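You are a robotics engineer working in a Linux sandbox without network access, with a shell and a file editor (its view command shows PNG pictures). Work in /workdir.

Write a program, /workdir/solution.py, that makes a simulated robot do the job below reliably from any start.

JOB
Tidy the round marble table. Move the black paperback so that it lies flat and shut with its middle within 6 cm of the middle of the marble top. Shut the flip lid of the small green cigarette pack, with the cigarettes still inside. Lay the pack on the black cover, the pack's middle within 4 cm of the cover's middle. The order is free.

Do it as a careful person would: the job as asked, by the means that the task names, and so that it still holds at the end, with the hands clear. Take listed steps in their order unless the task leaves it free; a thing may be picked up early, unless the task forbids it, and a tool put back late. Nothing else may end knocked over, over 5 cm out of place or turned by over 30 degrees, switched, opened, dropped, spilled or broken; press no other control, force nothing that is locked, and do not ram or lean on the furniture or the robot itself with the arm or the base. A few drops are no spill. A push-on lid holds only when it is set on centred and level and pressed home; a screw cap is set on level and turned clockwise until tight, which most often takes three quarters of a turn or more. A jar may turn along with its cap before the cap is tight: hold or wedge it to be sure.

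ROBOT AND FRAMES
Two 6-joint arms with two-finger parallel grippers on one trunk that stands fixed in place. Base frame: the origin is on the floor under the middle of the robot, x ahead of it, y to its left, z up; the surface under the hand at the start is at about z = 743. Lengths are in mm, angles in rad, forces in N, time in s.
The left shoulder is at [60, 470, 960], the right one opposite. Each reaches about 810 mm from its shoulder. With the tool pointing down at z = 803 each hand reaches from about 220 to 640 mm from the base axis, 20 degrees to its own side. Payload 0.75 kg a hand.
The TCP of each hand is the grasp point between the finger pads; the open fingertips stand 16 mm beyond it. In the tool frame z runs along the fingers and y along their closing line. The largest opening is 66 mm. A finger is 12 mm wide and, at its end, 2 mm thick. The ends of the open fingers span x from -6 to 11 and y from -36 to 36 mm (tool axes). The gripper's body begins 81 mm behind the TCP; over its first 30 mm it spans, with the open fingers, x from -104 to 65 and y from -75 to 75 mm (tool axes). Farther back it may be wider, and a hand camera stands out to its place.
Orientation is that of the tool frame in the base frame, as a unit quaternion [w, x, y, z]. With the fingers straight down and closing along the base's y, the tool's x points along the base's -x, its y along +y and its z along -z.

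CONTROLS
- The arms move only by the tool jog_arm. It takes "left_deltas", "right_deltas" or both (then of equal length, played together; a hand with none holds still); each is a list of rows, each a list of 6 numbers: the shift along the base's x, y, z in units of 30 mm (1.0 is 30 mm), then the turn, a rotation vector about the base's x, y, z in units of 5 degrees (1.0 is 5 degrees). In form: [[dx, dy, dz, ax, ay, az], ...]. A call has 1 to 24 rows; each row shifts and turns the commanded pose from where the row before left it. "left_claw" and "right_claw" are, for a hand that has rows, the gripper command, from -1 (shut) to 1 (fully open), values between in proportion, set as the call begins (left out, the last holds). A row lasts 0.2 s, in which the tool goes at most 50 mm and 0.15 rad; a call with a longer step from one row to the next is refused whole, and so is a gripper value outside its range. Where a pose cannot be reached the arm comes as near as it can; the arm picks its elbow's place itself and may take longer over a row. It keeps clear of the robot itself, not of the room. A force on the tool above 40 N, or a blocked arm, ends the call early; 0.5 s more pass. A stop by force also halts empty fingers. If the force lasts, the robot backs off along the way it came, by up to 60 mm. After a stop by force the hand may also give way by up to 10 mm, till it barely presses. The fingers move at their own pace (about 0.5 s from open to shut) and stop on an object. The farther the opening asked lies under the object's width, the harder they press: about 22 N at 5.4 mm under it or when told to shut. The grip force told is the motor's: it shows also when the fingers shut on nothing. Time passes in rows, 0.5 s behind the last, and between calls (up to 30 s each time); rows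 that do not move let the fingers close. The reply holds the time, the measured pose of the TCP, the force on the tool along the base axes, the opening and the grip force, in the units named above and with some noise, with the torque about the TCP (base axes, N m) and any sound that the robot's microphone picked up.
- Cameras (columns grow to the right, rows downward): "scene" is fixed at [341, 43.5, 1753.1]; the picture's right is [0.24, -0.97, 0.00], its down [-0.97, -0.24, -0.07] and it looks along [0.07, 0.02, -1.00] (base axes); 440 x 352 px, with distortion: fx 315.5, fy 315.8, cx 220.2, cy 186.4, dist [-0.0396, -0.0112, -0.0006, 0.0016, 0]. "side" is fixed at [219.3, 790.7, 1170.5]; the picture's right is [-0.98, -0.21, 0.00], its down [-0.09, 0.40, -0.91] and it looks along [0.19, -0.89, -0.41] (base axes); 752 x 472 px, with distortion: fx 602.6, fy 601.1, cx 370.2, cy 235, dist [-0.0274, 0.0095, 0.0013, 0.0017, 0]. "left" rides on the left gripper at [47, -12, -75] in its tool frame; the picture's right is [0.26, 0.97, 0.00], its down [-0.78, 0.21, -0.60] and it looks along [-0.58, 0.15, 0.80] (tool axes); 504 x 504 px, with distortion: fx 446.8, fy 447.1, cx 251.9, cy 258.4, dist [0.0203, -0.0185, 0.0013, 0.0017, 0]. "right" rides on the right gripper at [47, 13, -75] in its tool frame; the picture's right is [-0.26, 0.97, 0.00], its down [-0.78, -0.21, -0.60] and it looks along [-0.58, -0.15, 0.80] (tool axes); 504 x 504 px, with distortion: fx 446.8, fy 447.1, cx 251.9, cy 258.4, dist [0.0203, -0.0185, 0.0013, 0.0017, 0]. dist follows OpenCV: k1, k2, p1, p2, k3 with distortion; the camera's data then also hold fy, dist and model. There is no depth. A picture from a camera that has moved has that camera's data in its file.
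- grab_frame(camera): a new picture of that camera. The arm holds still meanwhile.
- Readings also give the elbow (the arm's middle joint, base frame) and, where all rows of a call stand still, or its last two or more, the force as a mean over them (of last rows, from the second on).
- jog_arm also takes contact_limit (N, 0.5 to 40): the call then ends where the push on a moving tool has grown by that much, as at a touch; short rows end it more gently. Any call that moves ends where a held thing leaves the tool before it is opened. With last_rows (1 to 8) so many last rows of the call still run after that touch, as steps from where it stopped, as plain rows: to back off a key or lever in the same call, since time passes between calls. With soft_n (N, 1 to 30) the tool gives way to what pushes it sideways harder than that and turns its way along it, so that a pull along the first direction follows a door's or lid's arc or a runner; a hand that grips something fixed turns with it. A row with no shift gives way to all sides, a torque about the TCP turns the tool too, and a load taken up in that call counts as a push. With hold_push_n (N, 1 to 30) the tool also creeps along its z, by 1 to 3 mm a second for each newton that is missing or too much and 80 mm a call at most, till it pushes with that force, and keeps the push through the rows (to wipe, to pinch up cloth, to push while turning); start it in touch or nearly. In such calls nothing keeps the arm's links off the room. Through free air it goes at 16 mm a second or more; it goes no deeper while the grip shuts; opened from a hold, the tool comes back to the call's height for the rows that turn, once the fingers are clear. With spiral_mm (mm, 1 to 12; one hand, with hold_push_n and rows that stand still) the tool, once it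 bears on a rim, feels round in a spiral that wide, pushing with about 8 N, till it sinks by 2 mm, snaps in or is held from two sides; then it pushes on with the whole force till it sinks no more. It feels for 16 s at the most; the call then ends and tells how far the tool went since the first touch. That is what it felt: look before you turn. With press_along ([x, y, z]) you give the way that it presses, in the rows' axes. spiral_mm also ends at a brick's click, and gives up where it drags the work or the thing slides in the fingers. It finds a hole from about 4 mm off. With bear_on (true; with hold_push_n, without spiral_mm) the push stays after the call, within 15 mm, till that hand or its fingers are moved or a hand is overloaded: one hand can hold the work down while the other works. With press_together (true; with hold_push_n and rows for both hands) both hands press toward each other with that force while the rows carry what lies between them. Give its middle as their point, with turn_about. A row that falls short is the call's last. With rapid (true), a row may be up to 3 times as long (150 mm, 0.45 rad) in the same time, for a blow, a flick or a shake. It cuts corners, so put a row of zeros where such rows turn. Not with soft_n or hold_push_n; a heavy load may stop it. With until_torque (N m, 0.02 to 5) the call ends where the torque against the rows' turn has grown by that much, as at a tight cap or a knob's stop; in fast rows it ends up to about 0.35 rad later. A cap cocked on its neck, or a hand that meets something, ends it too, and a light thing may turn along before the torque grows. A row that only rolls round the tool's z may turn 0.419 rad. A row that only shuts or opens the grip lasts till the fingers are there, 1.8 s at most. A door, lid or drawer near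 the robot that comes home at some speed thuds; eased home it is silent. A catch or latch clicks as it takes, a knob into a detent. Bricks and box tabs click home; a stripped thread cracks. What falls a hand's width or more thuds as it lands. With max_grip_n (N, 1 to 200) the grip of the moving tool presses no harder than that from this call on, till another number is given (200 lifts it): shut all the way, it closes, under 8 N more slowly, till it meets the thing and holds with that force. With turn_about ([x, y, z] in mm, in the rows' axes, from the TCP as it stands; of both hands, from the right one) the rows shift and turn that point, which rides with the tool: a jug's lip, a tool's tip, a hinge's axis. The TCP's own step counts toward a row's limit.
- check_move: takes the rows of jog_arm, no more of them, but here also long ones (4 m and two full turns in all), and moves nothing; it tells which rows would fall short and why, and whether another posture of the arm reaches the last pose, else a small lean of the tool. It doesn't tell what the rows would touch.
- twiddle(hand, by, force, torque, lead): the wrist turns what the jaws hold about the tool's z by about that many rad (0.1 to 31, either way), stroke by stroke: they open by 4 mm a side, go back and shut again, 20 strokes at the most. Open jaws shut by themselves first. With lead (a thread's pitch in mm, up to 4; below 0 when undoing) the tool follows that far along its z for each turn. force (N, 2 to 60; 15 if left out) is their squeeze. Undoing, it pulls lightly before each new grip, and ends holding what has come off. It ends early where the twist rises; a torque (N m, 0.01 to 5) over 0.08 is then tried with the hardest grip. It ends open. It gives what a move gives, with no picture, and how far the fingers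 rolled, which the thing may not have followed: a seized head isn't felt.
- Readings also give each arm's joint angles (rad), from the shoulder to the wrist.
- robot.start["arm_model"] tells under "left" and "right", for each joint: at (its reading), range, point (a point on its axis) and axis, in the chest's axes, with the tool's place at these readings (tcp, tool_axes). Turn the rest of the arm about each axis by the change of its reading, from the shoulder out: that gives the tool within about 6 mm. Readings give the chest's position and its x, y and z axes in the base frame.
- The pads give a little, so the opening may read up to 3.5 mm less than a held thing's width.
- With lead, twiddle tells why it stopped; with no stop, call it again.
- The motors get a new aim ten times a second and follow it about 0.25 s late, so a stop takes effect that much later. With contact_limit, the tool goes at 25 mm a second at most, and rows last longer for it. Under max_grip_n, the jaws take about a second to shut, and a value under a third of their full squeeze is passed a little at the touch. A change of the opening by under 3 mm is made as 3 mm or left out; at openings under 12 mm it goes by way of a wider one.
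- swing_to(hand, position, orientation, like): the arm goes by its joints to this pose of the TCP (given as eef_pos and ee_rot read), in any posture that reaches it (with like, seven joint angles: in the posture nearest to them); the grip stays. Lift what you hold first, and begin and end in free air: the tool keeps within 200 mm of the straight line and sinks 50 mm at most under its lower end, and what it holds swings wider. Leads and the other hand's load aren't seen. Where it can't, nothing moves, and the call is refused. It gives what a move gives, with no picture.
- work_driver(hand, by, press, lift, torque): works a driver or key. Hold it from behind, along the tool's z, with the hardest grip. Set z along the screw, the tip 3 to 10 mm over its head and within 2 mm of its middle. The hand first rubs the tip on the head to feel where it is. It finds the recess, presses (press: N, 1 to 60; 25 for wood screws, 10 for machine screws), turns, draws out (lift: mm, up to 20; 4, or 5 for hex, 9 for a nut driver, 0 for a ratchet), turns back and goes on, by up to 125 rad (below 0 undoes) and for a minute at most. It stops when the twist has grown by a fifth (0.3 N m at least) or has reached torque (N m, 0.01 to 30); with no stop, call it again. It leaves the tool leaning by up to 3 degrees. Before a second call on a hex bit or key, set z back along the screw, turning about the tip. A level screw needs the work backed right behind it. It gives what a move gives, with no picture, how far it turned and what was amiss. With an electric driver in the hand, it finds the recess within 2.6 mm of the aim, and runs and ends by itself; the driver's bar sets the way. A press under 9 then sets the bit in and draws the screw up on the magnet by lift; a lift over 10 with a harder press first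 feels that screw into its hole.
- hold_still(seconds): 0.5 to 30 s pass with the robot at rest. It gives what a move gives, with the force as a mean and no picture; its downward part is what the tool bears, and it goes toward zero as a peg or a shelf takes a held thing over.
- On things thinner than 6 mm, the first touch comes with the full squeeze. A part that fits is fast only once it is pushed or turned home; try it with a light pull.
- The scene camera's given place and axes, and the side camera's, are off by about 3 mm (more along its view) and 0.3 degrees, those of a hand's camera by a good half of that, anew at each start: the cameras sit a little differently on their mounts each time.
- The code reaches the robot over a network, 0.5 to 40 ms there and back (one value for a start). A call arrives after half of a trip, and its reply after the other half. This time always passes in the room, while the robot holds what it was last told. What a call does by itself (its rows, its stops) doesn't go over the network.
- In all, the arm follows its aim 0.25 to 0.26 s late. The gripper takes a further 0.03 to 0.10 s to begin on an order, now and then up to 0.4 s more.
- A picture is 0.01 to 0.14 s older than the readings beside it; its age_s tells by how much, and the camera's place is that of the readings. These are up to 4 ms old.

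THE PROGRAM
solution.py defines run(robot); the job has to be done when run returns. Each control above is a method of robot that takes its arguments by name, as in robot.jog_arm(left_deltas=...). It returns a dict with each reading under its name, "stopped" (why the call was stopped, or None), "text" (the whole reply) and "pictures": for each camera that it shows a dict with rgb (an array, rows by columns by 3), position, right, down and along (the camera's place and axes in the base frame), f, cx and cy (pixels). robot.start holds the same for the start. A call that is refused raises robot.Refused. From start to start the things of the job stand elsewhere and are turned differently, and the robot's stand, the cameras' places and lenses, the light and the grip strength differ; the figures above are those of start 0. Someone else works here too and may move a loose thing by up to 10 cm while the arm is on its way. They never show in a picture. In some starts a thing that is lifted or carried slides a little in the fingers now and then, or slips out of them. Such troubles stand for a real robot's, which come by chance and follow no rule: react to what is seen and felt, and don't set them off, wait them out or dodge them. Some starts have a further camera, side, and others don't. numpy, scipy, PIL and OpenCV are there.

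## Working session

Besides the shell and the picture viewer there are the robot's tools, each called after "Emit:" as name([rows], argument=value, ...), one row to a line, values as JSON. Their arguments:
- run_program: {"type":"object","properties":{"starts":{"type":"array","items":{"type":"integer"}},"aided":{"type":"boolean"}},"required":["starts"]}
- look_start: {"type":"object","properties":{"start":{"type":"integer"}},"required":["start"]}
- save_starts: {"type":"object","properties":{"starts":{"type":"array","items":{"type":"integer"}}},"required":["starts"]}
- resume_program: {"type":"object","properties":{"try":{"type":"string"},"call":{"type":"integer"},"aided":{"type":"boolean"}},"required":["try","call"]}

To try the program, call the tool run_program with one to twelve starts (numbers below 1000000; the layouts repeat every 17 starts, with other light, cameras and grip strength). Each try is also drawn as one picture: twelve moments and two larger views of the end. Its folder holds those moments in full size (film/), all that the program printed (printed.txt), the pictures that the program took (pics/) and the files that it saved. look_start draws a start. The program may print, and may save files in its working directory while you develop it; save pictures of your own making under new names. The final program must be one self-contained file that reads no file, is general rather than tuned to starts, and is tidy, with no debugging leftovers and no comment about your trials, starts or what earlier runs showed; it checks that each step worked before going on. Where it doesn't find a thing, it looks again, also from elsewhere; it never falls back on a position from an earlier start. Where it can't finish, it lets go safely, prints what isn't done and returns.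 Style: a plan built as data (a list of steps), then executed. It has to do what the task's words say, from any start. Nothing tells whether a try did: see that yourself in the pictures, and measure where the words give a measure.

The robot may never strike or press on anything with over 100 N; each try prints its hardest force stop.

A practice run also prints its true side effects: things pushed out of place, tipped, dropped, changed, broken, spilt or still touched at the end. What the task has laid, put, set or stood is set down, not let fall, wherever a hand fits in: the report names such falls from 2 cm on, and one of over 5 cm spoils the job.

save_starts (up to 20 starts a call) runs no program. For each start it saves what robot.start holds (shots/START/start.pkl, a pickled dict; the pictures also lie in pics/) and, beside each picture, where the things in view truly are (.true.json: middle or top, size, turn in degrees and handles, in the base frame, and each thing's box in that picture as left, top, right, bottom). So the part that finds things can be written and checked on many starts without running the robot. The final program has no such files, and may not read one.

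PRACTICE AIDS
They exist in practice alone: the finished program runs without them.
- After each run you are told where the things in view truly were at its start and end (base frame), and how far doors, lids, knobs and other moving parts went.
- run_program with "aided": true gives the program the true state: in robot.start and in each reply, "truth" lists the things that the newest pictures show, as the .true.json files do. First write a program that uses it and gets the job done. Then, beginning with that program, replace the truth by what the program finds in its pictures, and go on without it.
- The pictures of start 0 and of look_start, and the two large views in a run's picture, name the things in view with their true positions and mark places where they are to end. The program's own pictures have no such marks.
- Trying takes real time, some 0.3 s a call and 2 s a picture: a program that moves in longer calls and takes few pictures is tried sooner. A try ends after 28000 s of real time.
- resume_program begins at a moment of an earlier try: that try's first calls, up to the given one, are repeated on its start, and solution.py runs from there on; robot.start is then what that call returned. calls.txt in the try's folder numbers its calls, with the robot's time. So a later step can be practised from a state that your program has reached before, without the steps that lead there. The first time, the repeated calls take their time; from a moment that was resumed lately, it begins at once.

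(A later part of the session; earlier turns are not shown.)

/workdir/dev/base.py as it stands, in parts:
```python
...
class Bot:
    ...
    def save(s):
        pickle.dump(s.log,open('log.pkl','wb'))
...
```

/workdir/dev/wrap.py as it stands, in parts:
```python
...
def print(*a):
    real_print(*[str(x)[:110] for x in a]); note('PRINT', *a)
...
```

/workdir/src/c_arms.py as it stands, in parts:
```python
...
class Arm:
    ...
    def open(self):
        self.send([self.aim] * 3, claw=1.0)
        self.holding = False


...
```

View /workdir/dev/final_closeups.png

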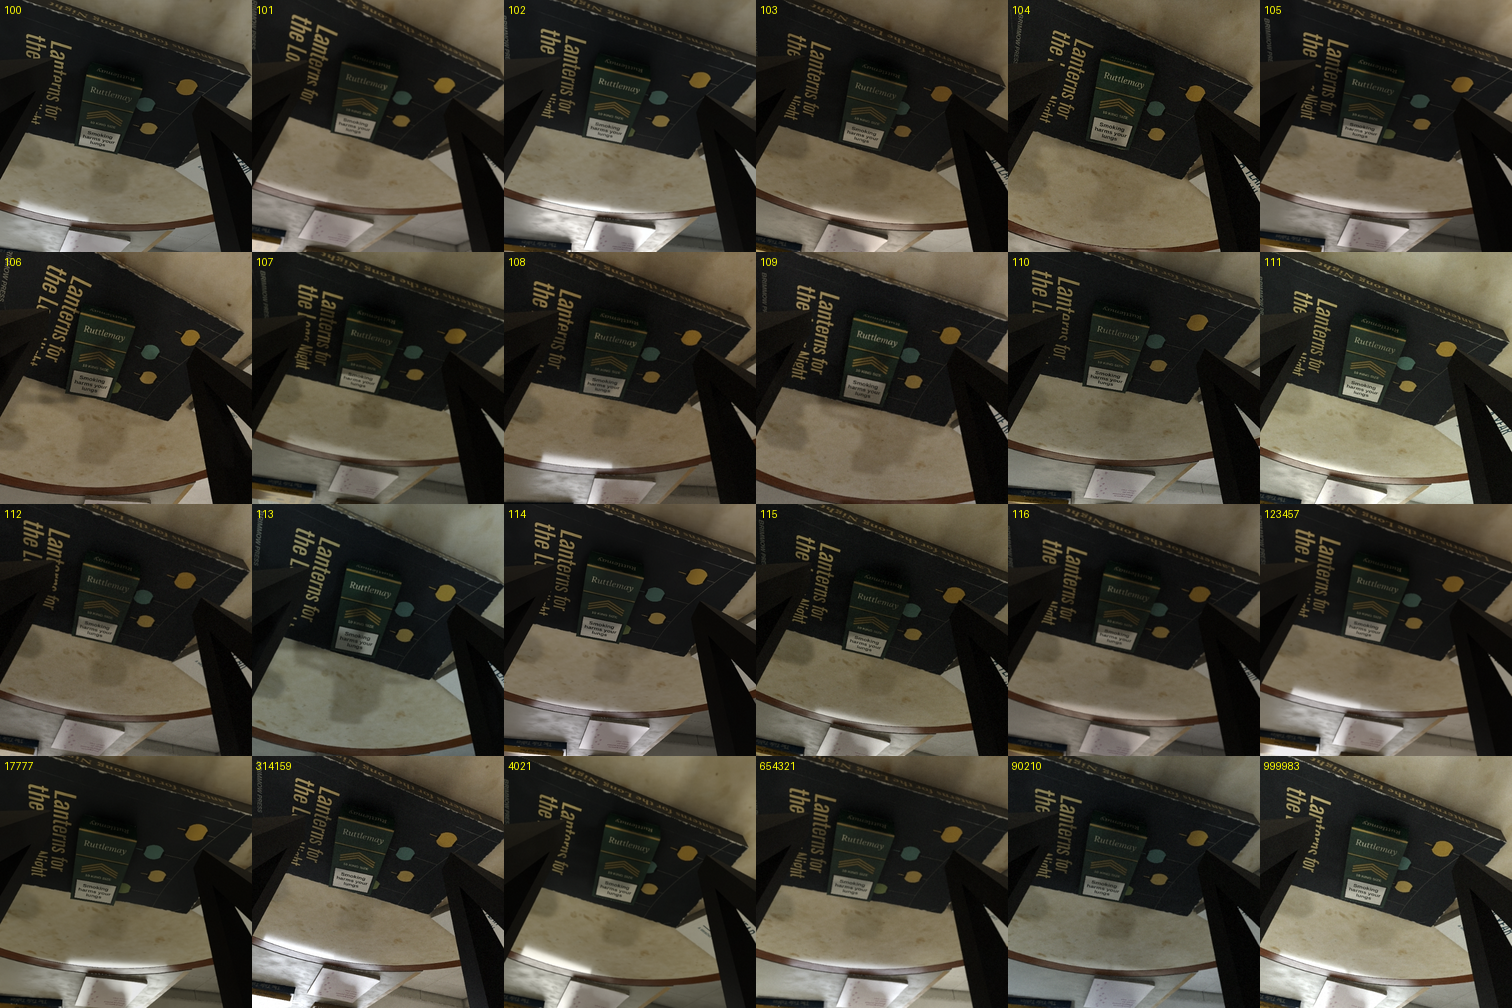

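View /workdir/runs/018_start114/film.png

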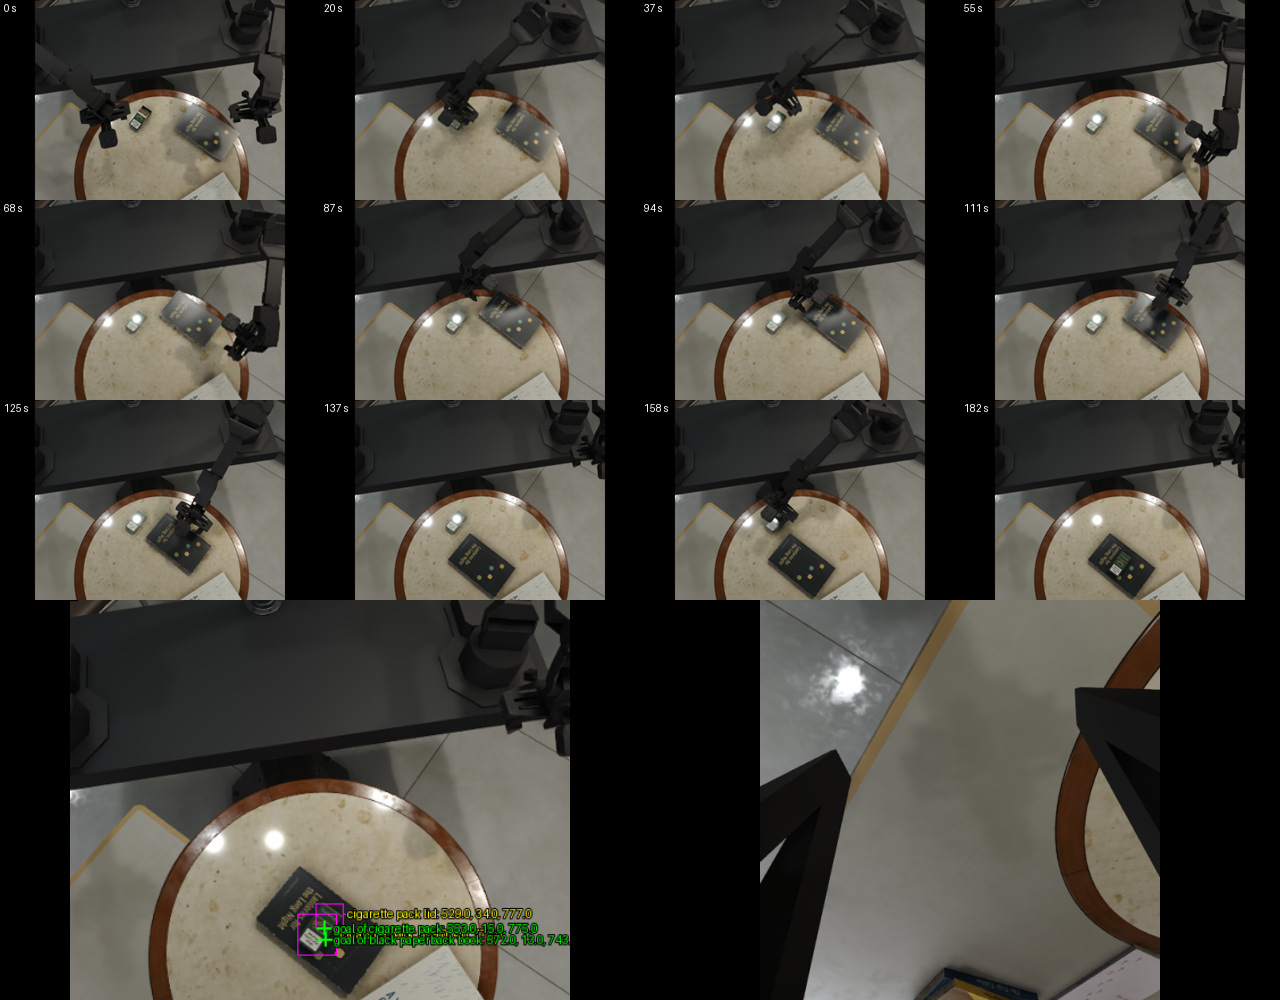

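View /workdir/runs/018_start17777/film.png

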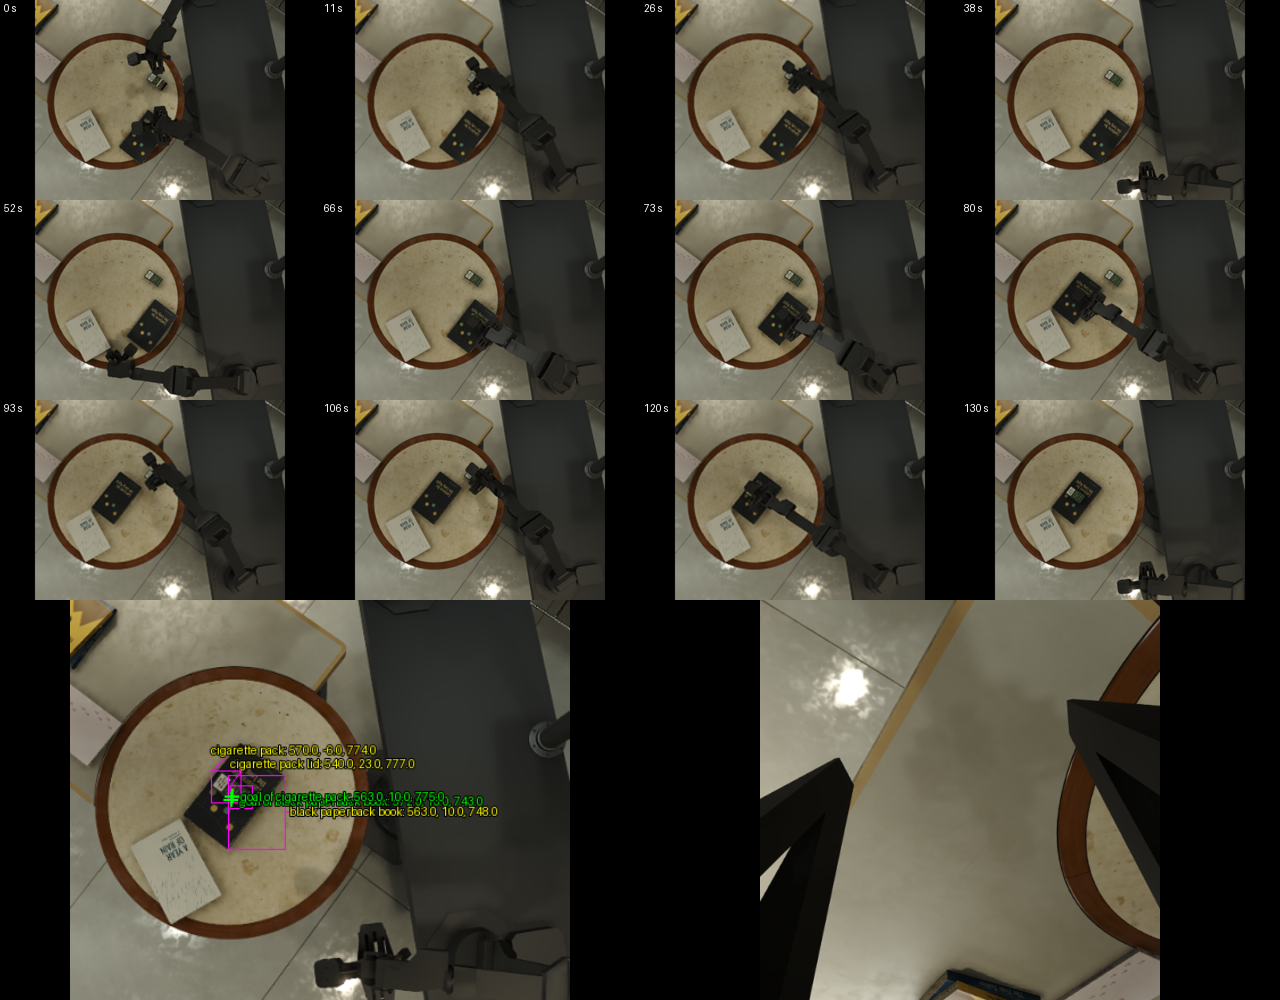

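```bash
cd /workdir && sed -n 24,48p runs/018_start114/calls.txt | tr '\n' ';'; echo; ls runs/018_start114/pics | grep png | tr '\n' ' '; python3 - <<'E'
import glob
from PIL import Image,ImageDraw
rows=[]
for r in ('018_start114','017_start108','017_start106'):
    times={int(l.split()[0]):l.split()[1] for l in open(f'/workdir/runs/{r}/calls.txt') if l.split()[0].isdigit()}
    fs=sorted(glob.glob(f'/workdir/runs/{r}/pics/*scene.png'))
    print(r,[f.split('/')[-1] for f in fs])
    rows.append([(f,r) for f in fs[2:14]])
W,H=264,211
M=Image.new('RGB',(6*W,6*H))
for j,row in enumerate(rows):
    for i,(f,r) in enumerate(row):
        im=Image.open(f).convert('RGB').resize((W,H),Image.LANCZOS)
        ImageDraw.Draw(im).text((4,4),r[9:]+' '+f.split('/')[-1][:3],fill=(255,255,0))
        M.paste(im,(i%6*W,(2*j+i//6)*H))
M.save('/workdir/dev/long_tries.png')
E
```

```text
24 41.3 s jog_arm;25 42.2 s jog_arm;26 42.3 s grab_frame;27 46.3 s grab_frame;28 52.1 s jog_arm;29 53.6 s jog_arm;30 55.0 s jog_arm;31 55.0 s grab_frame;32 57.4 s jog_arm;33 58.4 s jog_arm;34 58.4 s grab_frame;35 60.6 s jog_arm;36 60.6 s grab_frame;37 62.9 s jog_arm;38 63.0 s grab_frame;39 66.4 s jog_arm;40 68.2 s jog_arm;41 73.5 s jog_arm;42 75.1 s jog_arm;43 76.0 s jog_arm;44 76.1 s grab_frame;45 80.4 s grab_frame;46 86.0 s jog_arm;47 87.4 s jog_arm;48 87.4 s grab_frame;
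000_left.png 000_right.png 000_scene.png 000_side.png 004_scene.png 005_side.png 009_left.png 012_left.png 028_left.png 033_scene.png 034_side.png 039_scene.png 042_scene.png 044_scene.png 046_scene.png 054_scene.png 055_side.png 059_scene.png 062_scene.png 064_scene.png 066_scene.png 072_scene.png 073_side.png 077_scene.png 082_scene.png 084_scene.png 086_scene.png 088_scene.png 090_scene.png 096_scene.png 097_side.png 100_left.png 106_left.png 112_scene.png 115_scene.png 125_left.png 128_scene.png 018_start114 ['000_scene.png', '004_scene.png', '033_scene.png', '039_scene.png', '042_scene.png', '044_scene.png', '046_scene.png', '054_scene.png', '059_scene.png', '062_scene.png', '064_scene.png', '066_scene.png', '072_scene.png', '077_scene.png', '082_scene.png', '084_scene.png', '086_scene.png', '088_scene.png', '090_scene.png', '096_scene.png', '112_scene.png', '115_scene.png', '128_scene.png']
017_start108 ['000_scene.png', '004_scene.png', '034_scene.png', '039_scene.png', '044_scene.png', '046_scene.png', '048_scene.png', '056_scene.png', '060_scene.png', '066_scene.png', '068_scene.png', '074_scene.png', '079_scene.png', '083_scene.png', '085_scene.png', '087_scene.png', '089_scene.png', '091_scene.png', '097_scene.png', '112_scene.png', '117_scene.png', '129_scene.png']
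017_start106 ['000_scene.png', '004_scene.png', '028_scene.png', '033_scene.png', '040_scene.png', '042_scene.png', '044_scene.png', '052_scene.png', '056_scene.png', '060_scene.png', '062_scene.png', '064_scene.png', '070_scene.png', '073_scene.png', '077_scene.png', '079_scene.png', '081_scene.png', '083_scene.png', '085_scene.png', '091_scene.png', '106_scene.png', '111_scene.png', '123_scene.png']
```

View /workdir/dev/long_tries.png

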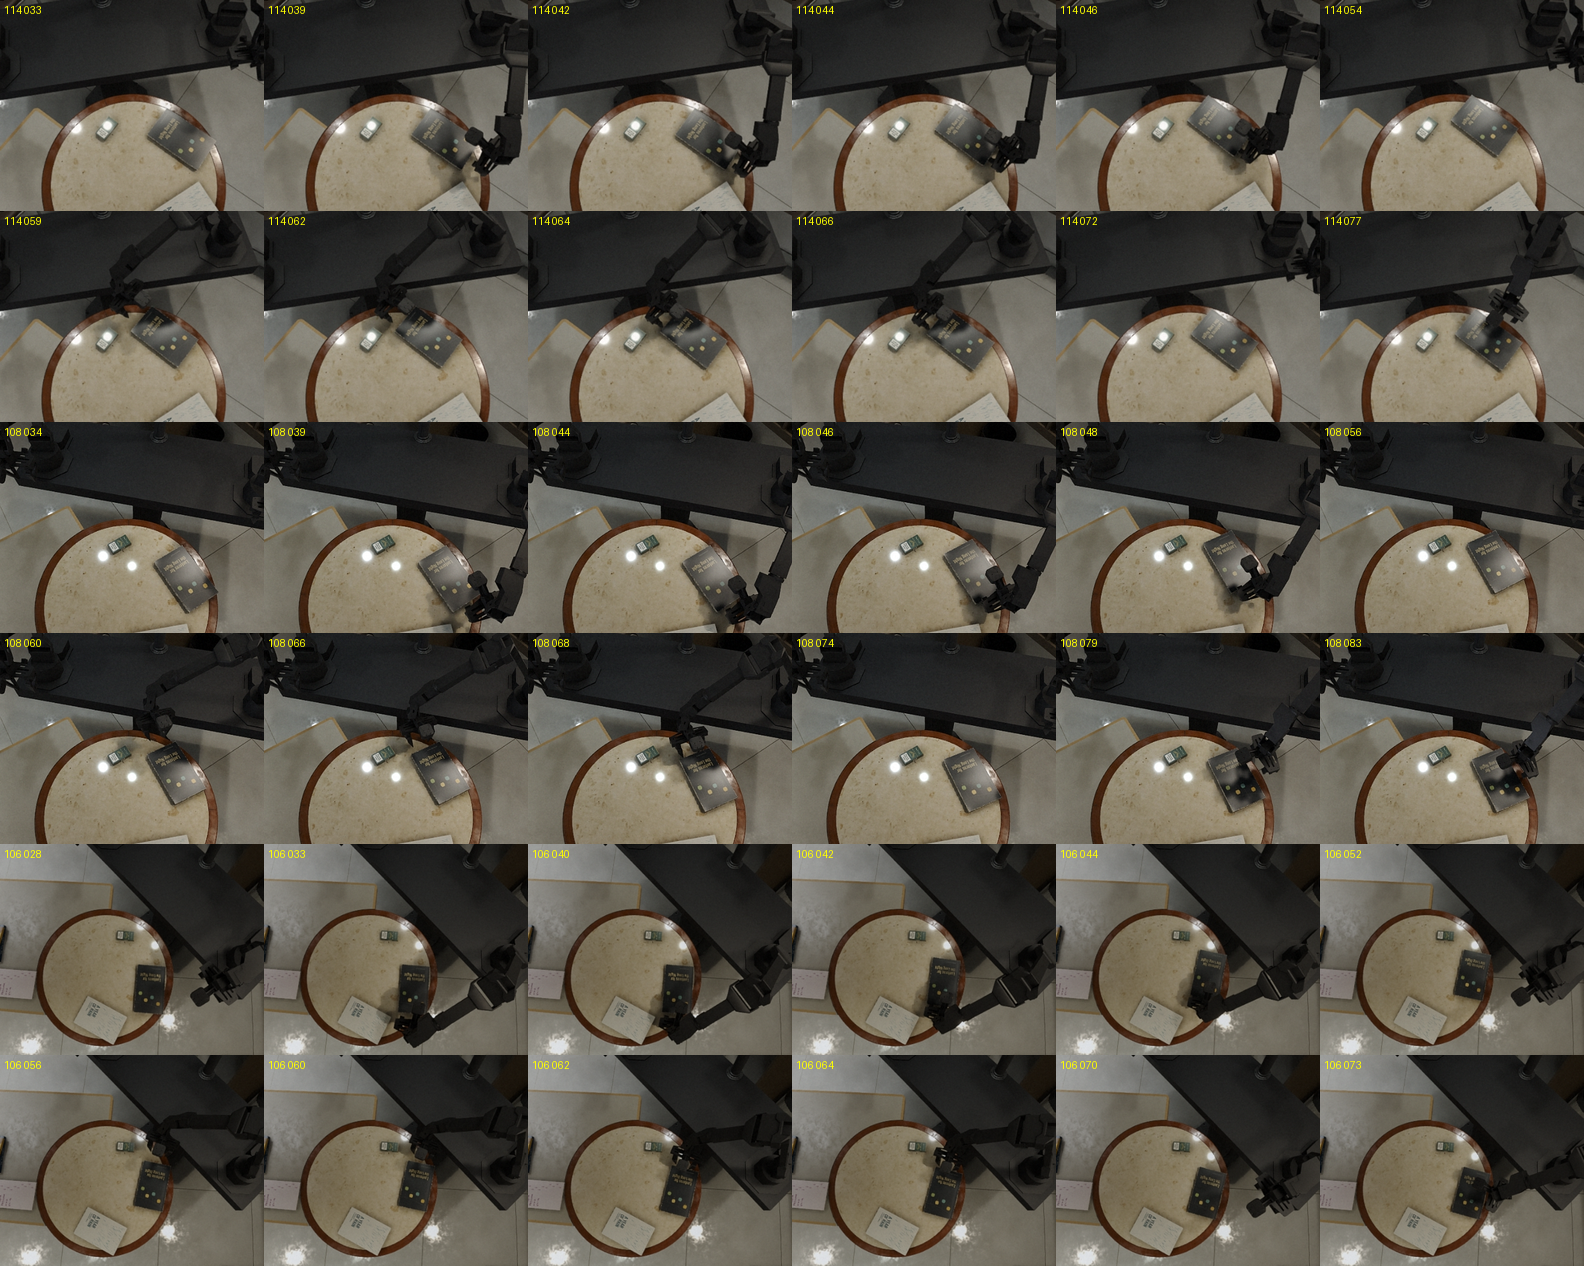

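Emit:
run_program(starts=[2001,5312,8768,23456,48151,77003,162342,271828,404040,577215,707106,866025], aided=false)

```text
start 2001: the program ran to its end; ended at 140 s after 94 calls; force stops 0; side effects: none; picture: runs/019_start2001/film.png
truly, at the start (base frame, mm): black paperback book middle [451.0, 223.0, 748.0], turned -46.0 degrees; round marble top top [572.0, 13.0, 743.0], turned 45.0 degrees; cigarette pack lid middle [322.0, -11.0, 752.0], turned to 98.9 degrees (shut 0.0, open 150.0); cigarette pack middle [359.0, -48.0, 759.0], turned 45.0 degrees; cover of the black paperback book middle [451.0, 223.0, 763.0], turned to -0.0 degrees (shut 0.0, open 180.0); front half of the black paperback book middle [451.0, 223.0, 758.0], turned to -0.0 degrees (shut 0.0, open 180.0); cigarette middle [344.0, -57.0, 755.0], turned 45.0 degrees; cigarette middle [350.0, -51.0, 755.0], turned 45.0 degrees; cigarette middle [356.0, -45.0, 755.0], turned 45.0 degrees; cigarette middle [362.0, -39.0, 755.0], turned 45.0 degrees; cigarette middle [368.0, -33.0, 755.0], turned 45.0 degrees; cover of the white paperback book middle [729.0, 175.0, 754.0], turned to -0.0 degrees (shut 0.0, open 180.0); front half of the white paperback book middle [729.0, 175.0, 751.0], turned to -0.0 degrees (shut 0.0, open 180.0); white paperback book middle [729.0, 175.0, 746.0], turned 22.0 degrees
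truly, at the end (base frame, mm): black paperback book middle [553.0, 7.0, 748.0], turned -47.0 degrees; round marble top top [572.0, 13.0, 743.0], turned 45.0 degrees; cigarette pack lid middle [530.0, 31.0, 777.0], turned to -0.0 degrees (shut 0.0, open 150.0); cigarette pack middle [560.0, 2.0, 774.0], turned 46.0 degrees
truly, parts that move: cigarette pack lid turns from 0 (shut) to 150 (open) degrees: 98.9 at the start, -0 to 98.9 on the way, -0 at the end; cover of the black paperback book turns from 0 (shut) to 180 (open) degrees: -0 at the start, -0 to 1.4 on the way, -0 at the end; front half of the black paperback book turns from 0 (shut) to 180 (open) degrees: -0 at the start, -0 to -0 on the way, -0 at the end; cover of the white paperback book turns from 0 (shut) to 180 (open) degrees: -0 at the start, -0 to -0 on the way, -0 at the end; front half of the white paperback book turns from 0 (shut) to 180 (open) degrees: -0 at the start, -0 to -0 on the way, -0 at the end
The job is done.

start 5312: the program ran to its end; ended at 155 s after 94 calls; force stops 0; side effects: none; picture: runs/019_start5312/film.png
truly, at the start (base frame, mm): black paperback book middle [451.0, 223.0, 748.0], turned -46.0 degrees; round marble top top [572.0, 13.0, 743.0], turned 45.0 degrees; cigarette pack lid middle [322.0, -11.0, 752.0], turned to 98.9 degrees (shut 0.0, open 150.0); cigarette pack middle [359.0, -48.0, 759.0], turned 45.0 degrees; cover of the black paperback book middle [451.0, 223.0, 763.0], turned to -0.0 degrees (shut 0.0, open 180.0); front half of the black paperback book middle [451.0, 223.0, 758.0], turned to -0.0 degrees (shut 0.0, open 180.0); cigarette middle [368.0, -33.0, 755.0], turned 45.0 degrees; cover of the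 white paperback book middle [729.0, 175.0, 754.0], turned to -0.0 degrees (shut 0.0, open 180.0); front half of the white paperback book middle [729.0, 175.0, 751.0], turned to -0.0 degrees (shut 0.0, open 180.0); white paperback book middle [729.0, 175.0, 746.0], turned 22.0 degrees
truly, at the end (base frame, mm): black paperback book middle [551.0, 12.0, 748.0], turned -46.0 degrees; round marble top top [572.0, 13.0, 743.0], turned 45.0 degrees; cigarette pack lid middle [527.0, 38.0, 777.0], turned to -0.0 degrees (shut 0.0, open 150.0); cigarette pack middle [556.0, 8.0, 774.0], turned 45.0 degrees
truly, parts that move: cigarette pack lid turns from 0 (shut) to 150 (open) degrees: 98.9 at the start, -0 to 98.9 on the way, -0 at the end; cover of the black paperback book turns from 0 (shut) to 180 (open) degrees: -0 at the start, -0 to 4.2 on the way, -0 at the end; front half of the black paperback book turns from 0 (shut) to 180 (open) degrees: -0 at the start, -0 to -0 on the way, -0 at the end; cover of the white paperback book turns from 0 (shut) to 180 (open) degrees: -0 at the start, -0 to -0 on the way, -0 at the end; front half of the white paperback book turns from 0 (shut) to 180 (open) degrees: -0 at the start, -0 to -0 on the way, -0 at the end
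The job is done.

start 8768: the program ran to its end; ended at 153 s after 92 calls; force stops 0; side effects: none; picture: runs/019_start8768/film.png
truly, at the start (base frame, mm): black paperback book middle [451.0, 223.0, 748.0], turned -46.0 degrees; round marble top top [572.0, 13.0, 743.0], turned 45.0 degrees; cigarette pack lid middle [322.0, -11.0, 752.0], turned to 98.9 degrees (shut 0.0, open 150.0); cigarette pack middle [359.0, -48.0, 759.0], turned 45.0 degrees; cigarette middle [344.0, -57.0, 755.0], turned 45.0 degrees; cigarette middle [350.0, -51.0, 755.0], turned 45.0 degrees; cigarette middle [356.0, -45.0, 755.0], turned 45.0 degrees; cigarette middle [362.0, -39.0, 755.0], turned 45.0 degrees; cigarette middle [368.0, -33.0, 755.0], turned 45.0 degrees; cover of the black paperback book middle [451.0, 223.0, 763.0], turned to -0.0 degrees (shut 0.0, open 180.0); front half of the black paperback book middle [451.0, 223.0, 758.0], turned to -0.0 degrees (shut 0.0, open 180.0)
truly, at the end (base frame, mm): black paperback book middle [564.0, 19.0, 748.0], turned -43.0 degrees; round marble top top [572.0, 13.0, 743.0], turned 45.0 degrees; cigarette pack lid middle [541.0, 43.0, 777.0], turned to -0.0 degrees (shut 0.0, open 150.0); cigarette pack middle [573.0, 17.0, 774.0], turned 51.0 degrees
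truly, parts that move: cigarette pack lid turns from 0 (shut) to 150 (open) degrees: 98.9 at the start, -0 to 98.9 on the way, -0 at the end; cover of the black paperback book turns from 0 (shut) to 180 (open) degrees: -0 at the start, -0 to -0 on the way, -0 at the end; front half of the black paperback book turns from 0 (shut) to 180 (open) degrees: -0 at the start, -0 to -0 on the way, -0 at the end; cover of the white paperback book turns from 0 (shut) to 180 (open) degrees: -0 at the start, -0 to -0 on the way, -0 at the end; front half of the white paperback book turns from 0 (shut) to 180 (open) degrees: -0 at the start, -0 to -0 on the way, -0 at the end
The job is done.

start 23456: the program ran to its end; ended at 142 s after 96 calls; force stops 0; side effects: none; picture: runs/019_start23456/film.png
truly, at the start (base frame, mm): black paperback book middle [451.0, 223.0, 748.0], turned -46.0 degrees; round marble top top [572.0, 13.0, 743.0], turned 45.0 degrees; cigarette pack lid middle [322.0, -11.0, 752.0], turned to 98.9 degrees (shut 0.0, open 150.0); cigarette pack middle [359.0, -48.0, 759.0], turned 45.0 degrees; cover of the black paperback book middle [451.0, 223.0, 763.0], turned to -0.0 degrees (shut 0.0, open 180.0); front half of the black paperback book middle [451.0, 223.0, 758.0], turned to -0.0 degrees (shut 0.0, open 180.0); cover of the white paperback book middle [729.0, 175.0, 754.0], turned to -0.0 degrees (shut 0.0, open 180.0); front half of the white paperback book middle [729.0, 175.0, 751.0], turned to -0.0 degrees (shut 0.0, open 180.0); white paperback book middle [729.0, 175.0, 746.0], turned 22.0 degrees
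truly, at the end (base frame, mm): black paperback book middle [562.0, 19.0, 748.0], turned -44.0 degrees; round marble top top [572.0, 13.0, 743.0], turned 45.0 degrees; cigarette pack lid middle [538.0, 45.0, 777.0], turned to -0.0 degrees (shut 0.0, open 150.0); cigarette pack middle [570.0, 18.0, 774.0], turned 50.0 degrees
truly, parts that move: cigarette pack lid turns from 0 (shut) to 150 (open) degrees: 98.9 at the start, -0 to 98.9 on the way, -0 at the end; cover of the black paperback book turns from 0 (shut) to 180 (open) degrees: -0 at the start, -0 to -0 on the way, -0 at the end; front half of the black paperback book turns from 0 (shut) to 180 (open) degrees: -0 at the start, -0 to -0 on the way, -0 at the end; cover of the white paperback book turns from 0 (shut) to 180 (open) degrees: -0 at the start, -0 to -0 on the way, -0 at the end; front half of the white paperback book turns from 0 (shut) to 180 (open) degrees: -0 at the start, -0 to -0 on the way, -0 at the end
The job is done.

start 48151: the program ran to its end; ended at 143 s after 89 calls; force stops 0; side effects: none; picture: runs/019_start48151/film.png
truly, at the start (base frame, mm): black paperback book middle [416.0, 258.0, 748.0], turned -46.0 degrees; round marble top top [537.0, 49.0, 743.0], turned 45.0 degrees; cigarette pack lid middle [287.0, 24.0, 752.0], turned to 98.9 degrees (shut 0.0, open 150.0); cigarette pack middle [324.0, -13.0, 759.0], turned 45.0 degrees; cover of the black paperback book middle [416.0, 258.0, 763.0], turned to -0.0 degrees (shut 0.0, open 180.0); cigarette middle [308.0, -21.0, 755.0], turned 45.0 degrees; cigarette middle [314.0, -15.0, 755.0], turned 45.0 degrees; cigarette middle [320.0, -9.0, 755.0], turned 45.0 degrees; front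 half of the black paperback book middle [416.0, 258.0, 758.0], turned to -0.0 degrees (shut 0.0, open 180.0); cigarette middle [326.0, -3.0, 755.0], turned 45.0 degrees; cigarette middle [332.0, 3.0, 755.0], turned 45.0 degrees; cover of the white paperback book middle [694.0, 211.0, 754.0], turned to -0.0 degrees (shut 0.0, open 180.0); front half of the white paperback book middle [694.0, 211.0, 751.0], turned to -0.0 degrees (shut 0.0, open 180.0); white paperback book middle [694.0, 211.0, 746.0], turned 22.0 degrees
truly, at the end (base frame, mm): black paperback book middle [524.0, 48.0, 748.0], turned -46.0 degrees; round marble top top [537.0, 49.0, 743.0], turned 45.0 degrees; cigarette pack lid middle [503.0, 78.0, 777.0], turned to -0.0 degrees (shut 0.0, open 150.0); cigarette pack middle [534.0, 49.0, 774.0], turned 48.0 degrees
truly, parts that move: cigarette pack lid turns from 0 (shut) to 150 (open) degrees: 98.9 at the start, -0 to 98.9 on the way, -0 at the end; cover of the black paperback book turns from 0 (shut) to 180 (open) degrees: -0 at the start, -0 to -0 on the way, -0 at the end; front half of the black paperback book turns from 0 (shut) to 180 (open) degrees: -0 at the start, -0 to -0 on the way, -0 at the end; cover of the white paperback book turns from 0 (shut) to 180 (open) degrees: -0 at the start, -0 to -0 on the way, -0 at the end; front half of the white paperback book turns from 0 (shut) to 180 (open) degrees: -0 at the start, -0 to -0 on the way, -0 at the end
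The job is done.

start 77003: the program ran to its end; ended at 128 s after 83 calls; force stops 0; side effects: none; picture: runs/019_start77003/film.png
truly, at the start (base frame, mm): black paperback book middle [451.0, 223.0, 748.0], turned -46.0 degrees; round marble top top [572.0, 13.0, 743.0], turned 45.0 degrees; cigarette pack lid middle [322.0, -11.0, 752.0], turned to 98.9 degrees (shut 0.0, open 150.0); cigarette pack middle [359.0, -48.0, 759.0], turned 45.0 degrees; cigarette middle [344.0, -57.0, 755.0], turned 45.0 degrees; cigarette middle [350.0, -51.0, 755.0], turned 45.0 degrees; cigarette middle [356.0, -45.0, 755.0], turned 45.0 degrees; cigarette middle [362.0, -39.0, 755.0], turned 45.0 degrees; cigarette middle [368.0, -33.0, 755.0], turned 45.0 degrees; cover of the black paperback book middle [451.0, 223.0, 763.0], turned to -0.0 degrees (shut 0.0, open 180.0); front half of the black paperback book middle [451.0, 223.0, 758.0], turned to -0.0 degrees (shut 0.0, open 180.0); cover of the white paperback book middle [729.0, 175.0, 754.0], turned to -0.0 degrees (shut 0.0, open 180.0); front half of the white paperback book middle [729.0, 175.0, 751.0], turned to -0.0 degrees (shut 0.0, open 180.0); white paperback book middle [729.0, 175.0, 746.0], turned 22.0 degrees
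truly, at the end (base frame, mm): black paperback book middle [554.0, 14.0, 748.0], turned -44.0 degrees; round marble top top [572.0, 13.0, 743.0], turned 45.0 degrees; cigarette pack lid middle [528.0, 28.0, 777.0], turned to -0.0 degrees (shut 0.0, open 150.0); cigarette pack middle [560.0, 1.0, 774.0], turned 50.0 degrees
truly, parts that move: cigarette pack lid turns from 0 (shut) to 150 (open) degrees: 98.9 at the start, -0 to 98.9 on the way, -0 at the end; cover of the black paperback book turns from 0 (shut) to 180 (open) degrees: -0 at the start, -0 to -0 on the way, -0 at the end; front half of the black paperback book turns from 0 (shut) to 180 (open) degrees: -0 at the start, -0 to -0 on the way, -0 at the end; cover of the white paperback book turns from 0 (shut) to 180 (open) degrees: -0 at the start, -0 to -0 on the way, -0 at the end; front half of the white paperback book turns from 0 (shut) to 180 (open) degrees: -0 at the start, -0 to -0 on the way, -0 at the end
Setback: the book is not where it should be
The job is done.

start 162342: the program ran to its end; ended at 165 s after 97 calls; force stops 0; side effects: none; picture: runs/019_start162342/film.png
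truly, at the start (base frame, mm): black paperback book middle [451.0, 223.0, 748.0], turned -46.0 degrees; round marble top top [572.0, 13.0, 743.0], turned 45.0 degrees; cigarette pack lid middle [322.0, -11.0, 752.0], turned to 98.9 degrees (shut 0.0, open 150.0); cigarette pack middle [359.0, -48.0, 759.0], turned 45.0 degrees; cigarette middle [344.0, -57.0, 755.0], turned 45.0 degrees; cigarette middle [350.0, -51.0, 755.0], turned 45.0 degrees; cigarette middle [356.0, -45.0, 755.0], turned 45.0 degrees; cigarette middle [368.0, -33.0, 755.0], turned 45.0 degrees; cover of the black paperback book middle [451.0, 223.0, 763.0], turned to -0.0 degrees (shut 0.0, open 180.0); front half of the black paperback book middle [451.0, 223.0, 758.0], turned to -0.0 degrees (shut 0.0, open 180.0)
truly, at the end (base frame, mm): black paperback book middle [554.0, 13.0, 748.0], turned -43.0 degrees; round marble top top [572.0, 13.0, 743.0], turned 45.0 degrees; cigarette pack lid middle [525.0, 54.0, 777.0], turned to -0.0 degrees (shut 0.0, open 150.0); cigarette pack middle [557.0, 26.0, 774.0], turned 49.0 degrees
truly, parts that move: cigarette pack lid turns from 0 (shut) to 150 (open) degrees: 98.9 at the start, -0 to 98.9 on the way, -0 at the end; cover of the black paperback book turns from 0 (shut) to 180 (open) degrees: -0 at the start, -0 to -0 on the way, -0 at the end; front half of the black paperback book turns from 0 (shut) to 180 (open) degrees: -0 at the start, -0 to -0 on the way, -0 at the end; cover of the white paperback book turns from 0 (shut) to 180 (open) degrees: -0 at the start, -0 to -0 on the way, -0 at the end; front half of the white paperback book turns from 0 (shut) to 180 (open) degrees: -0 at the start, -0 to -0 on the way, -0 at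 the end
The job is done.

start 271828: the program ran to its end; ended at 148 s after 94 calls; force stops 0; side effects: none; picture: runs/019_start271828/film.png
truly, at the start (base frame, mm): black paperback book middle [451.0, 223.0, 748.0], turned -46.0 degrees; round marble top top [572.0, 13.0, 743.0], turned 45.0 degrees; cigarette pack lid middle [322.0, -11.0, 752.0], turned to 98.9 degrees (shut 0.0, open 150.0); cigarette pack middle [359.0, -48.0, 759.0], turned 45.0 degrees; cover of the black paperback book middle [451.0, 223.0, 763.0], turned to -0.0 degrees (shut 0.0, open 180.0); front half of the black paperback book middle [451.0, 223.0, 758.0], turned to -0.0 degrees (shut 0.0, open 180.0); cigarette middle [344.0, -57.0, 755.0], turned 45.0 degrees; cigarette middle [350.0, -51.0, 755.0], turned 45.0 degrees; cigarette middle [356.0, -45.0, 755.0], turned 45.0 degrees; cigarette middle [362.0, -39.0, 755.0], turned 45.0 degrees; cigarette middle [368.0, -33.0, 755.0], turned 45.0 degrees; cover of the white paperback book middle [729.0, 175.0, 754.0], turned to -0.0 degrees (shut 0.0, open 180.0); front half of the white paperback book middle [729.0, 175.0, 751.0], turned to -0.0 degrees (shut 0.0, open 180.0); white paperback book middle [729.0, 175.0, 746.0], turned 22.0 degrees
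truly, at the end (base frame, mm): black paperback book middle [554.0, 21.0, 748.0], turned -46.0 degrees; round marble top top [572.0, 13.0, 743.0], turned 45.0 degrees; cigarette pack lid middle [525.0, 46.0, 777.0], turned to -0.0 degrees (shut 0.0, open 150.0); cigarette pack middle [557.0, 19.0, 774.0], turned 49.0 degrees
truly, parts that move: cigarette pack lid turns from 0 (shut) to 150 (open) degrees: 98.9 at the start, -0 to 98.9 on the way, -0 at the end; cover of the black paperback book turns from 0 (shut) to 180 (open) degrees: -0 at the start, -0 to -0 on the way, -0 at the end; front half of the black paperback book turns from 0 (shut) to 180 (open) degrees: -0 at the start, -0 to -0 on the way, -0 at the end; cover of the white paperback book turns from 0 (shut) to 180 (open) degrees: -0 at the start, -0 to -0 on the way, -0 at the end; front half of the white paperback book turns from 0 (shut) to 180 (open) degrees: -0 at the start, -0 to -0 on the way, -0 at the end
The job is done.

start 404040: the program ran to its end; ended at 163 s after 106 calls; force stops 0; side effects: none; picture: runs/019_start404040/film.png
truly, at the start (base frame, mm): black paperback book middle [451.0, 223.0, 748.0], turned -46.0 degrees; round marble top top [572.0, 13.0, 743.0], turned 45.0 degrees; cigarette pack lid middle [322.0, -11.0, 752.0], turned to 98.9 degrees (shut 0.0, open 150.0); cigarette pack middle [359.0, -48.0, 759.0], turned 45.0 degrees; cover of the black paperback book middle [451.0, 223.0, 763.0], turned to -0.0 degrees (shut 0.0, open 180.0); cigarette middle [344.0, -57.0, 755.0], turned 45.0 degrees; cigarette middle [350.0, -51.0, 755.0], turned 45.0 degrees; front half of the black paperback book middle [451.0, 223.0, 758.0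], turned to -0.0 degrees (shut 0.0, open 180.0); cigarette middle [356.0, -45.0, 755.0], turned 45.0 degrees; cigarette middle [362.0, -39.0, 755.0], turned 45.0 degrees; cigarette middle [368.0, -33.0, 755.0], turned 45.0 degrees; cover of the white paperback book middle [729.0, 175.0, 754.0], turned to -0.0 degrees (shut 0.0, open 180.0); front half of the white paperback book middle [729.0, 175.0, 751.0], turned to -0.0 degrees (shut 0.0, open 180.0); white paperback book middle [729.0, 175.0, 746.0], turned 22.0 degrees
truly, at the end (base frame, mm): black paperback book middle [559.0, 16.0, 748.0], turned -42.0 degrees; round marble top top [572.0, 13.0, 743.0], turned 45.0 degrees; cigarette pack lid middle [546.0, 44.0, 777.0], turned to -0.0 degrees (shut 0.0, open 150.0); cigarette pack middle [579.0, 18.0, 774.0], turned 52.0 degrees
truly, parts that move: cigarette pack lid turns from 0 (shut) to 150 (open) degrees: 98.9 at the start, 0 to 98.9 on the way, -0 at the end; cover of the black paperback book turns from 0 (shut) to 180 (open) degrees: -0 at the start, -0 to -0 on the way, -0 at the end; front half of the black paperback book turns from 0 (shut) to 180 (open) degrees: -0 at the start, -0 to -0 on the way, -0 at the end; cover of the white paperback book turns from 0 (shut) to 180 (open) degrees: -0 at the start, -0 to -0 on the way, -0 at the end; front half of the white paperback book turns from 0 (shut) to 180 (open) degrees: -0 at the start, -0 to -0 on the way, -0 at the end
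Setback: the book is not where it should be
The job is done.

start 577215: the program ran to its end; ended at 134 s after 88 calls; force stops 0; side effects: none; picture: runs/019_start577215/film.png
truly, at the start (base frame, mm): black paperback book middle [451.0, 223.0, 748.0], turned -46.0 degrees; round marble top top [572.0, 13.0, 743.0], turned 45.0 degrees; cigarette pack lid middle [322.0, -11.0, 752.0], turned to 98.9 degrees (shut 0.0, open 150.0); cigarette pack middle [359.0, -48.0, 759.0], turned 45.0 degrees; cover of the black paperback book middle [451.0, 223.0, 763.0], turned to -0.0 degrees (shut 0.0, open 180.0); front half of the black paperback book middle [451.0, 223.0, 758.0], turned to -0.0 degrees (shut 0.0, open 180.0); cigarette middle [344.0, -57.0, 755.0], turned 45.0 degrees; cigarette middle [350.0, -51.0, 755.0], turned 45.0 degrees; cigarette middle [356.0, -45.0, 755.0], turned 45.0 degrees; cigarette middle [362.0, -39.0, 755.0], turned 45.0 degrees; cigarette middle [368.0, -33.0, 755.0], turned 45.0 degrees; cover of the white paperback book middle [729.0, 175.0, 754.0], turned to -0.0 degrees (shut 0.0, open 180.0); front half of the white paperback book middle [729.0, 175.0, 751.0], turned to -0.0 degrees (shut 0.0, open 180.0); white paperback book middle [729.0, 175.0, 746.0], turned 22.0 degrees
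truly, at the end (base frame, mm): black paperback book middle [557.0, 12.0, 748.0], turned -45.0 degrees; round marble top top [572.0, 13.0, 743.0], turned 45.0 degrees; cigarette pack lid middle [535.0, 38.0, 777.0], turned to -0.0 degrees (shut 0.0, open 150.0); cigarette pack middle [566.0, 10.0, 774.0], turned 48.0 degrees
truly, parts that move: cigarette pack lid turns from 0 (shut) to 150 (open) degrees: 98.9 at the start, -0 to 98.9 on the way, -0 at the end; cover of the black paperback book turns from 0 (shut) to 180 (open) degrees: -0 at the start, -0 to -0 on the way, -0 at the end; front half of the black paperback book turns from 0 (shut) to 180 (open) degrees: -0 at the start, -0 to -0 on the way, -0 at the end; cover of the white paperback book turns from 0 (shut) to 180 (open) degrees: -0 at the start, -0 to -0 on the way, -0 at the end; front half of the white paperback book turns from 0 (shut) to 180 (open) degrees: -0 at the start, -0 to -0 on the way, -0 at the end
The job is done.

start 707106: the program ran to its end; ended at 145 s after 99 calls; force stops 0; side effects: none; picture: runs/019_start707106/film.png
truly, at the start (base frame, mm): black paperback book middle [451.0, 223.0, 748.0], turned -46.0 degrees; round marble top top [572.0, 13.0, 743.0], turned 45.0 degrees; cigarette pack lid middle [322.0, -11.0, 752.0], turned to 98.9 degrees (shut 0.0, open 150.0); cigarette pack middle [359.0, -48.0, 759.0], turned 45.0 degrees; cover of the black paperback book middle [451.0, 223.0, 763.0], turned to -0.0 degrees (shut 0.0, open 180.0); front half of the black paperback book middle [451.0, 223.0, 758.0], turned to -0.0 degrees (shut 0.0, open 180.0); cigarette middle [344.0, -57.0, 755.0], turned 45.0 degrees; cigarette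 middle [350.0, -51.0, 755.0], turned 45.0 degrees; cigarette middle [356.0, -45.0, 755.0], turned 45.0 degrees; cigarette middle [362.0, -39.0, 755.0], turned 45.0 degrees; cigarette middle [368.0, -33.0, 755.0], turned 45.0 degrees; cover of the white paperback book middle [729.0, 175.0, 754.0], turned to -0.0 degrees (shut 0.0, open 180.0); front half of the white paperback book middle [729.0, 175.0, 751.0], turned to -0.0 degrees (shut 0.0, open 180.0); white paperback book middle [729.0, 175.0, 746.0], turned 22.0 degrees
truly, at the end (base frame, mm): black paperback book middle [553.0, 14.0, 748.0], turned -46.0 degrees; round marble top top [572.0, 13.0, 743.0], turned 45.0 degrees; cigarette pack lid middle [523.0, 33.0, 777.0], turned to -0.0 degrees (shut 0.0, open 150.0); cigarette pack middle [552.0, 3.0, 774.0], turned 45.0 degrees
truly, parts that move: cigarette pack lid turns from 0 (shut) to 150 (open) degrees: 98.9 at the start, -0 to 98.9 on the way, -0 at the end; cover of the black paperback book turns from 0 (shut) to 180 (open) degrees: -0 at the start, -0 to -0 on the way, -0 at the end; front half of the black paperback book turns from 0 (shut) to 180 (open) degrees: -0 at the start, -0 to -0 on the way, -0 at the end; cover of the white paperback book turns from 0 (shut) to 180 (open) degrees: -0 at the start, -0 to -0 on the way, -0 at the end; front half of the white paperback book turns from 0 (shut) to 180 (open) degrees: -0 at the start, -0 to -0 on the way, -0 at the end
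The job is done.

start 866025: the program ran to its end; ended at 147 s after 92 calls; force stops 0; side effects: none; picture: runs/019_start866025/film.png
truly, at the start (base frame, mm): black paperback book middle [451.0, 294.0, 748.0], turned -46.0 degrees; round marble top top [572.0, 84.0, 743.0], turned 45.0 degrees; cigarette pack lid middle [323.0, 59.0, 752.0], turned to 98.9 degrees (shut 0.0, open 150.0); cigarette pack middle [359.0, 22.0, 759.0], turned 45.0 degrees; cigarette middle [344.0, 14.0, 755.0], turned 45.0 degrees; cigarette middle [350.0, 20.0, 755.0], turned 45.0 degrees; cigarette middle [356.0, 26.0, 755.0], turned 45.0 degrees; cigarette middle [362.0, 32.0, 755.0], turned 45.0 degrees; cigarette middle [368.0, 38.0, 755.0], turned 45.0 degrees; cover of the black paperback book middle [451.0, 294.0, 763.0], turned to -0.0 degrees (shut 0.0, open 180.0); front half of the black paperback book middle [451.0, 294.0, 758.0], turned to -0.0 degrees (shut 0.0, open 180.0); cover of the white paperback book middle [729.0, 246.0, 754.0], turned to -0.0 degrees (shut 0.0, open 180.0); front half of the white paperback book middle [729.0, 246.0, 751.0], turned to -0.0 degrees (shut 0.0, open 180.0); white paperback book middle [729.0, 246.0, 746.0], turned 22.0 degrees
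truly, at the end (base frame, mm): black paperback book middle [555.0, 81.0, 748.0], turned -47.0 degrees; round marble top top [572.0, 84.0, 743.0], turned 45.0 degrees; cigarette pack lid middle [532.0, 109.0, 777.0], turned to -0.0 degrees (shut 0.0, open 150.0); cigarette pack middle [565.0, 83.0, 774.0], turned 52.0 degrees
truly, parts that move: cigarette pack lid turns from 0 (shut) to 150 (open) degrees: 98.9 at the start, -0 to 98.9 on the way, -0 at the end; cover of the black paperback book turns from 0 (shut) to 180 (open) degrees: -0 at the start, -0 to -0 on the way, -0 at the end; front half of the black paperback book turns from 0 (shut) to 180 (open) degrees: -0 at the start, -0 to -0 on the way, -0 at the end; cover of the white paperback book turns from 0 (shut) to 180 (open) degrees: -0 at the start, -0 to -0 on the way, -0 at the end; front half of the white paperback book turns from 0 (shut) to 180 (open) degrees: -0 at the start, -0 to -0 on the way, -0 at the end
The job is done.
```

```bash
cd /workdir && sed -n 1,60p solution.py && echo ... && grep -n "#" solution.py | grep -v "# -----" | cut -c1-170
```

```text
"""Tidy the round marble table: black paperback to the middle, cigarette pack shut and laid on it.

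The table, the book and the pack are found by their shapes and prints. The pack is held by its sides
and drawn backward, so that its lid rolls shut on the surface below. The book is pushed along by an
edge with two fingertips. Then the pack is carried low and set down on the cover. PLAN, at the end,
lists the steps; before each one the table is looked over afresh.

Lengths are in mm and angles in rad. The book's frame has its origin in the middle of the cover, x
from the spine to the fore-edge, z up. The pack's frame has its origin in the middle of the front's
lower edge (its foot), x toward the lid, z out of the front.
"""
from contextlib import suppress
from dataclasses import dataclass
from itertools import chain, islice, product
from operator import itemgetter
from typing import Callable

import cv2
import numpy as np
from scipy.spatial.transform import Rotation

TABLE_Z = 743.0
MARBLE_RADIUS, RIM_RADIUS = 316.0, 348.0
BOOK_HALF, BOOK_THICK = np.array([70.0, 116.0]), 21.0
PACK_LENGTH, PACK_WIDTH, PACK_THICK = 88.0, 46.0, 21.0
PACK_TOP, PACK_MIDDLE = np.array([41.0, 0.0, 0.0]), np.array([41.0, 0.0, -PACK_THICK / 2])
PACK_HINGE = np.array([76.0, 0.0, -PACK_THICK])
COVER_Z = TABLE_Z + BOOK_THICK
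REACH_MIDDLE = np.array([550.0, 0.0, TABLE_Z])  # of the area that both hands reach; searches spread from here
AHEAD, ACROSS, UP = np.eye(3)
SIDES = ("left", "right")


class Setback(Exception):
    """A step cannot go on as it was planned."""


# ---------------------------------------------------------------- geometry

def unit(v):
    return np.asarray(v, float) / np.linalg.norm(v)


def turn(vector):
    return cv2.Rodrigues(np.asarray(vector, float))[0]


def turn_between(start, end):
    return Rotation.from_matrix(end @ start.T).as_rotvec()


def wrap(angle):
    return (angle + np.pi) % (2 * np.pi) - np.pi


def bearing(v):
    return float(np.arctan2(v[1], v[0]))


def heading(angle):
...
29:REACH_MIDDLE = np.array([550.0, 0.0, TABLE_Z])  # of the area that both hands reach; searches spread from here
904:    # What is done
923:    # What can be done
940:    # Pushing the book
995:    # Looking at the pack
1015:    # Choosing how to take the pack
1051:    # Handling the pack
```

```bash
cd /workdir && python3 - <<'E'
import numpy as np,glob
d={2001:(572,13,553,7,560,2),5312:(572,13,551,12,556,8),8768:(572,13,564,19,573,17),23456:(572,13,562,19,570,18),
48151:(537,49,524,48,534,49),77003:(572,13,554,14,560,1),162342:(572,13,554,13,557,26),271828:(572,13,554,21,557,19),
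404040:(572,13,559,16,579,18),577215:(572,13,557,12,566,10),707106:(572,13,553,14,552,3),866025:(572,84,555,81,565,83)}
a=np.array(list(d.values()),float)
b=np.linalg.norm(a[:,2:4]-a[:,:2],axis=1); p=np.linalg.norm(a[:,4:]-a[:,2:4],axis=1)
print('book off',b.min().round(1),b.max().round(1),'pack off',p.min().round(1),p.max().round(1))
from PIL import Image,ImageDraw
M=Image.new('RGB',(6*264,2*252+4*211))
for i,r in enumerate(sorted(glob.glob('runs/019_*'))):
    f=sorted(glob.glob(r+'/pics/*left.png')+glob.glob(r+'/pics/*right.png'))[-1]
    im=Image.open(f).convert('RGB').resize((252,252),Image.LANCZOS)
    ImageDraw.Draw(im).text((4,4),r.split('start')[1],fill=(255,255,0))
    M.paste(im,(i%6*264,i//6*252))
for j,r in enumerate(('019_start77003','019_start404040')):
    for i,f in enumerate(sorted(glob.glob(f'runs/{r}/pics/*scene.png'))[2:14]):
        im=Image.open(f).convert('RGB').resize((264,211),Image.LANCZOS)
        ImageDraw.Draw(im).text((4,4),r[9:]+' '+f.split('/')[-1][:3],fill=(255,255,0))
        M.paste(im,(i%6*264,504+(2*j+i//6)*211))
M.save('dev/final_batch3.png')
E
md5sum solution.py runs/019_start2001/solution.py
```

```text
book off 10.0 21.0 pack off 3.6 20.1
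30f484a3ca2a414b219ac512201d07b6  solution.py
30f484a3ca2a414b219ac512201d07b6  runs/019_start2001/solution.py
```

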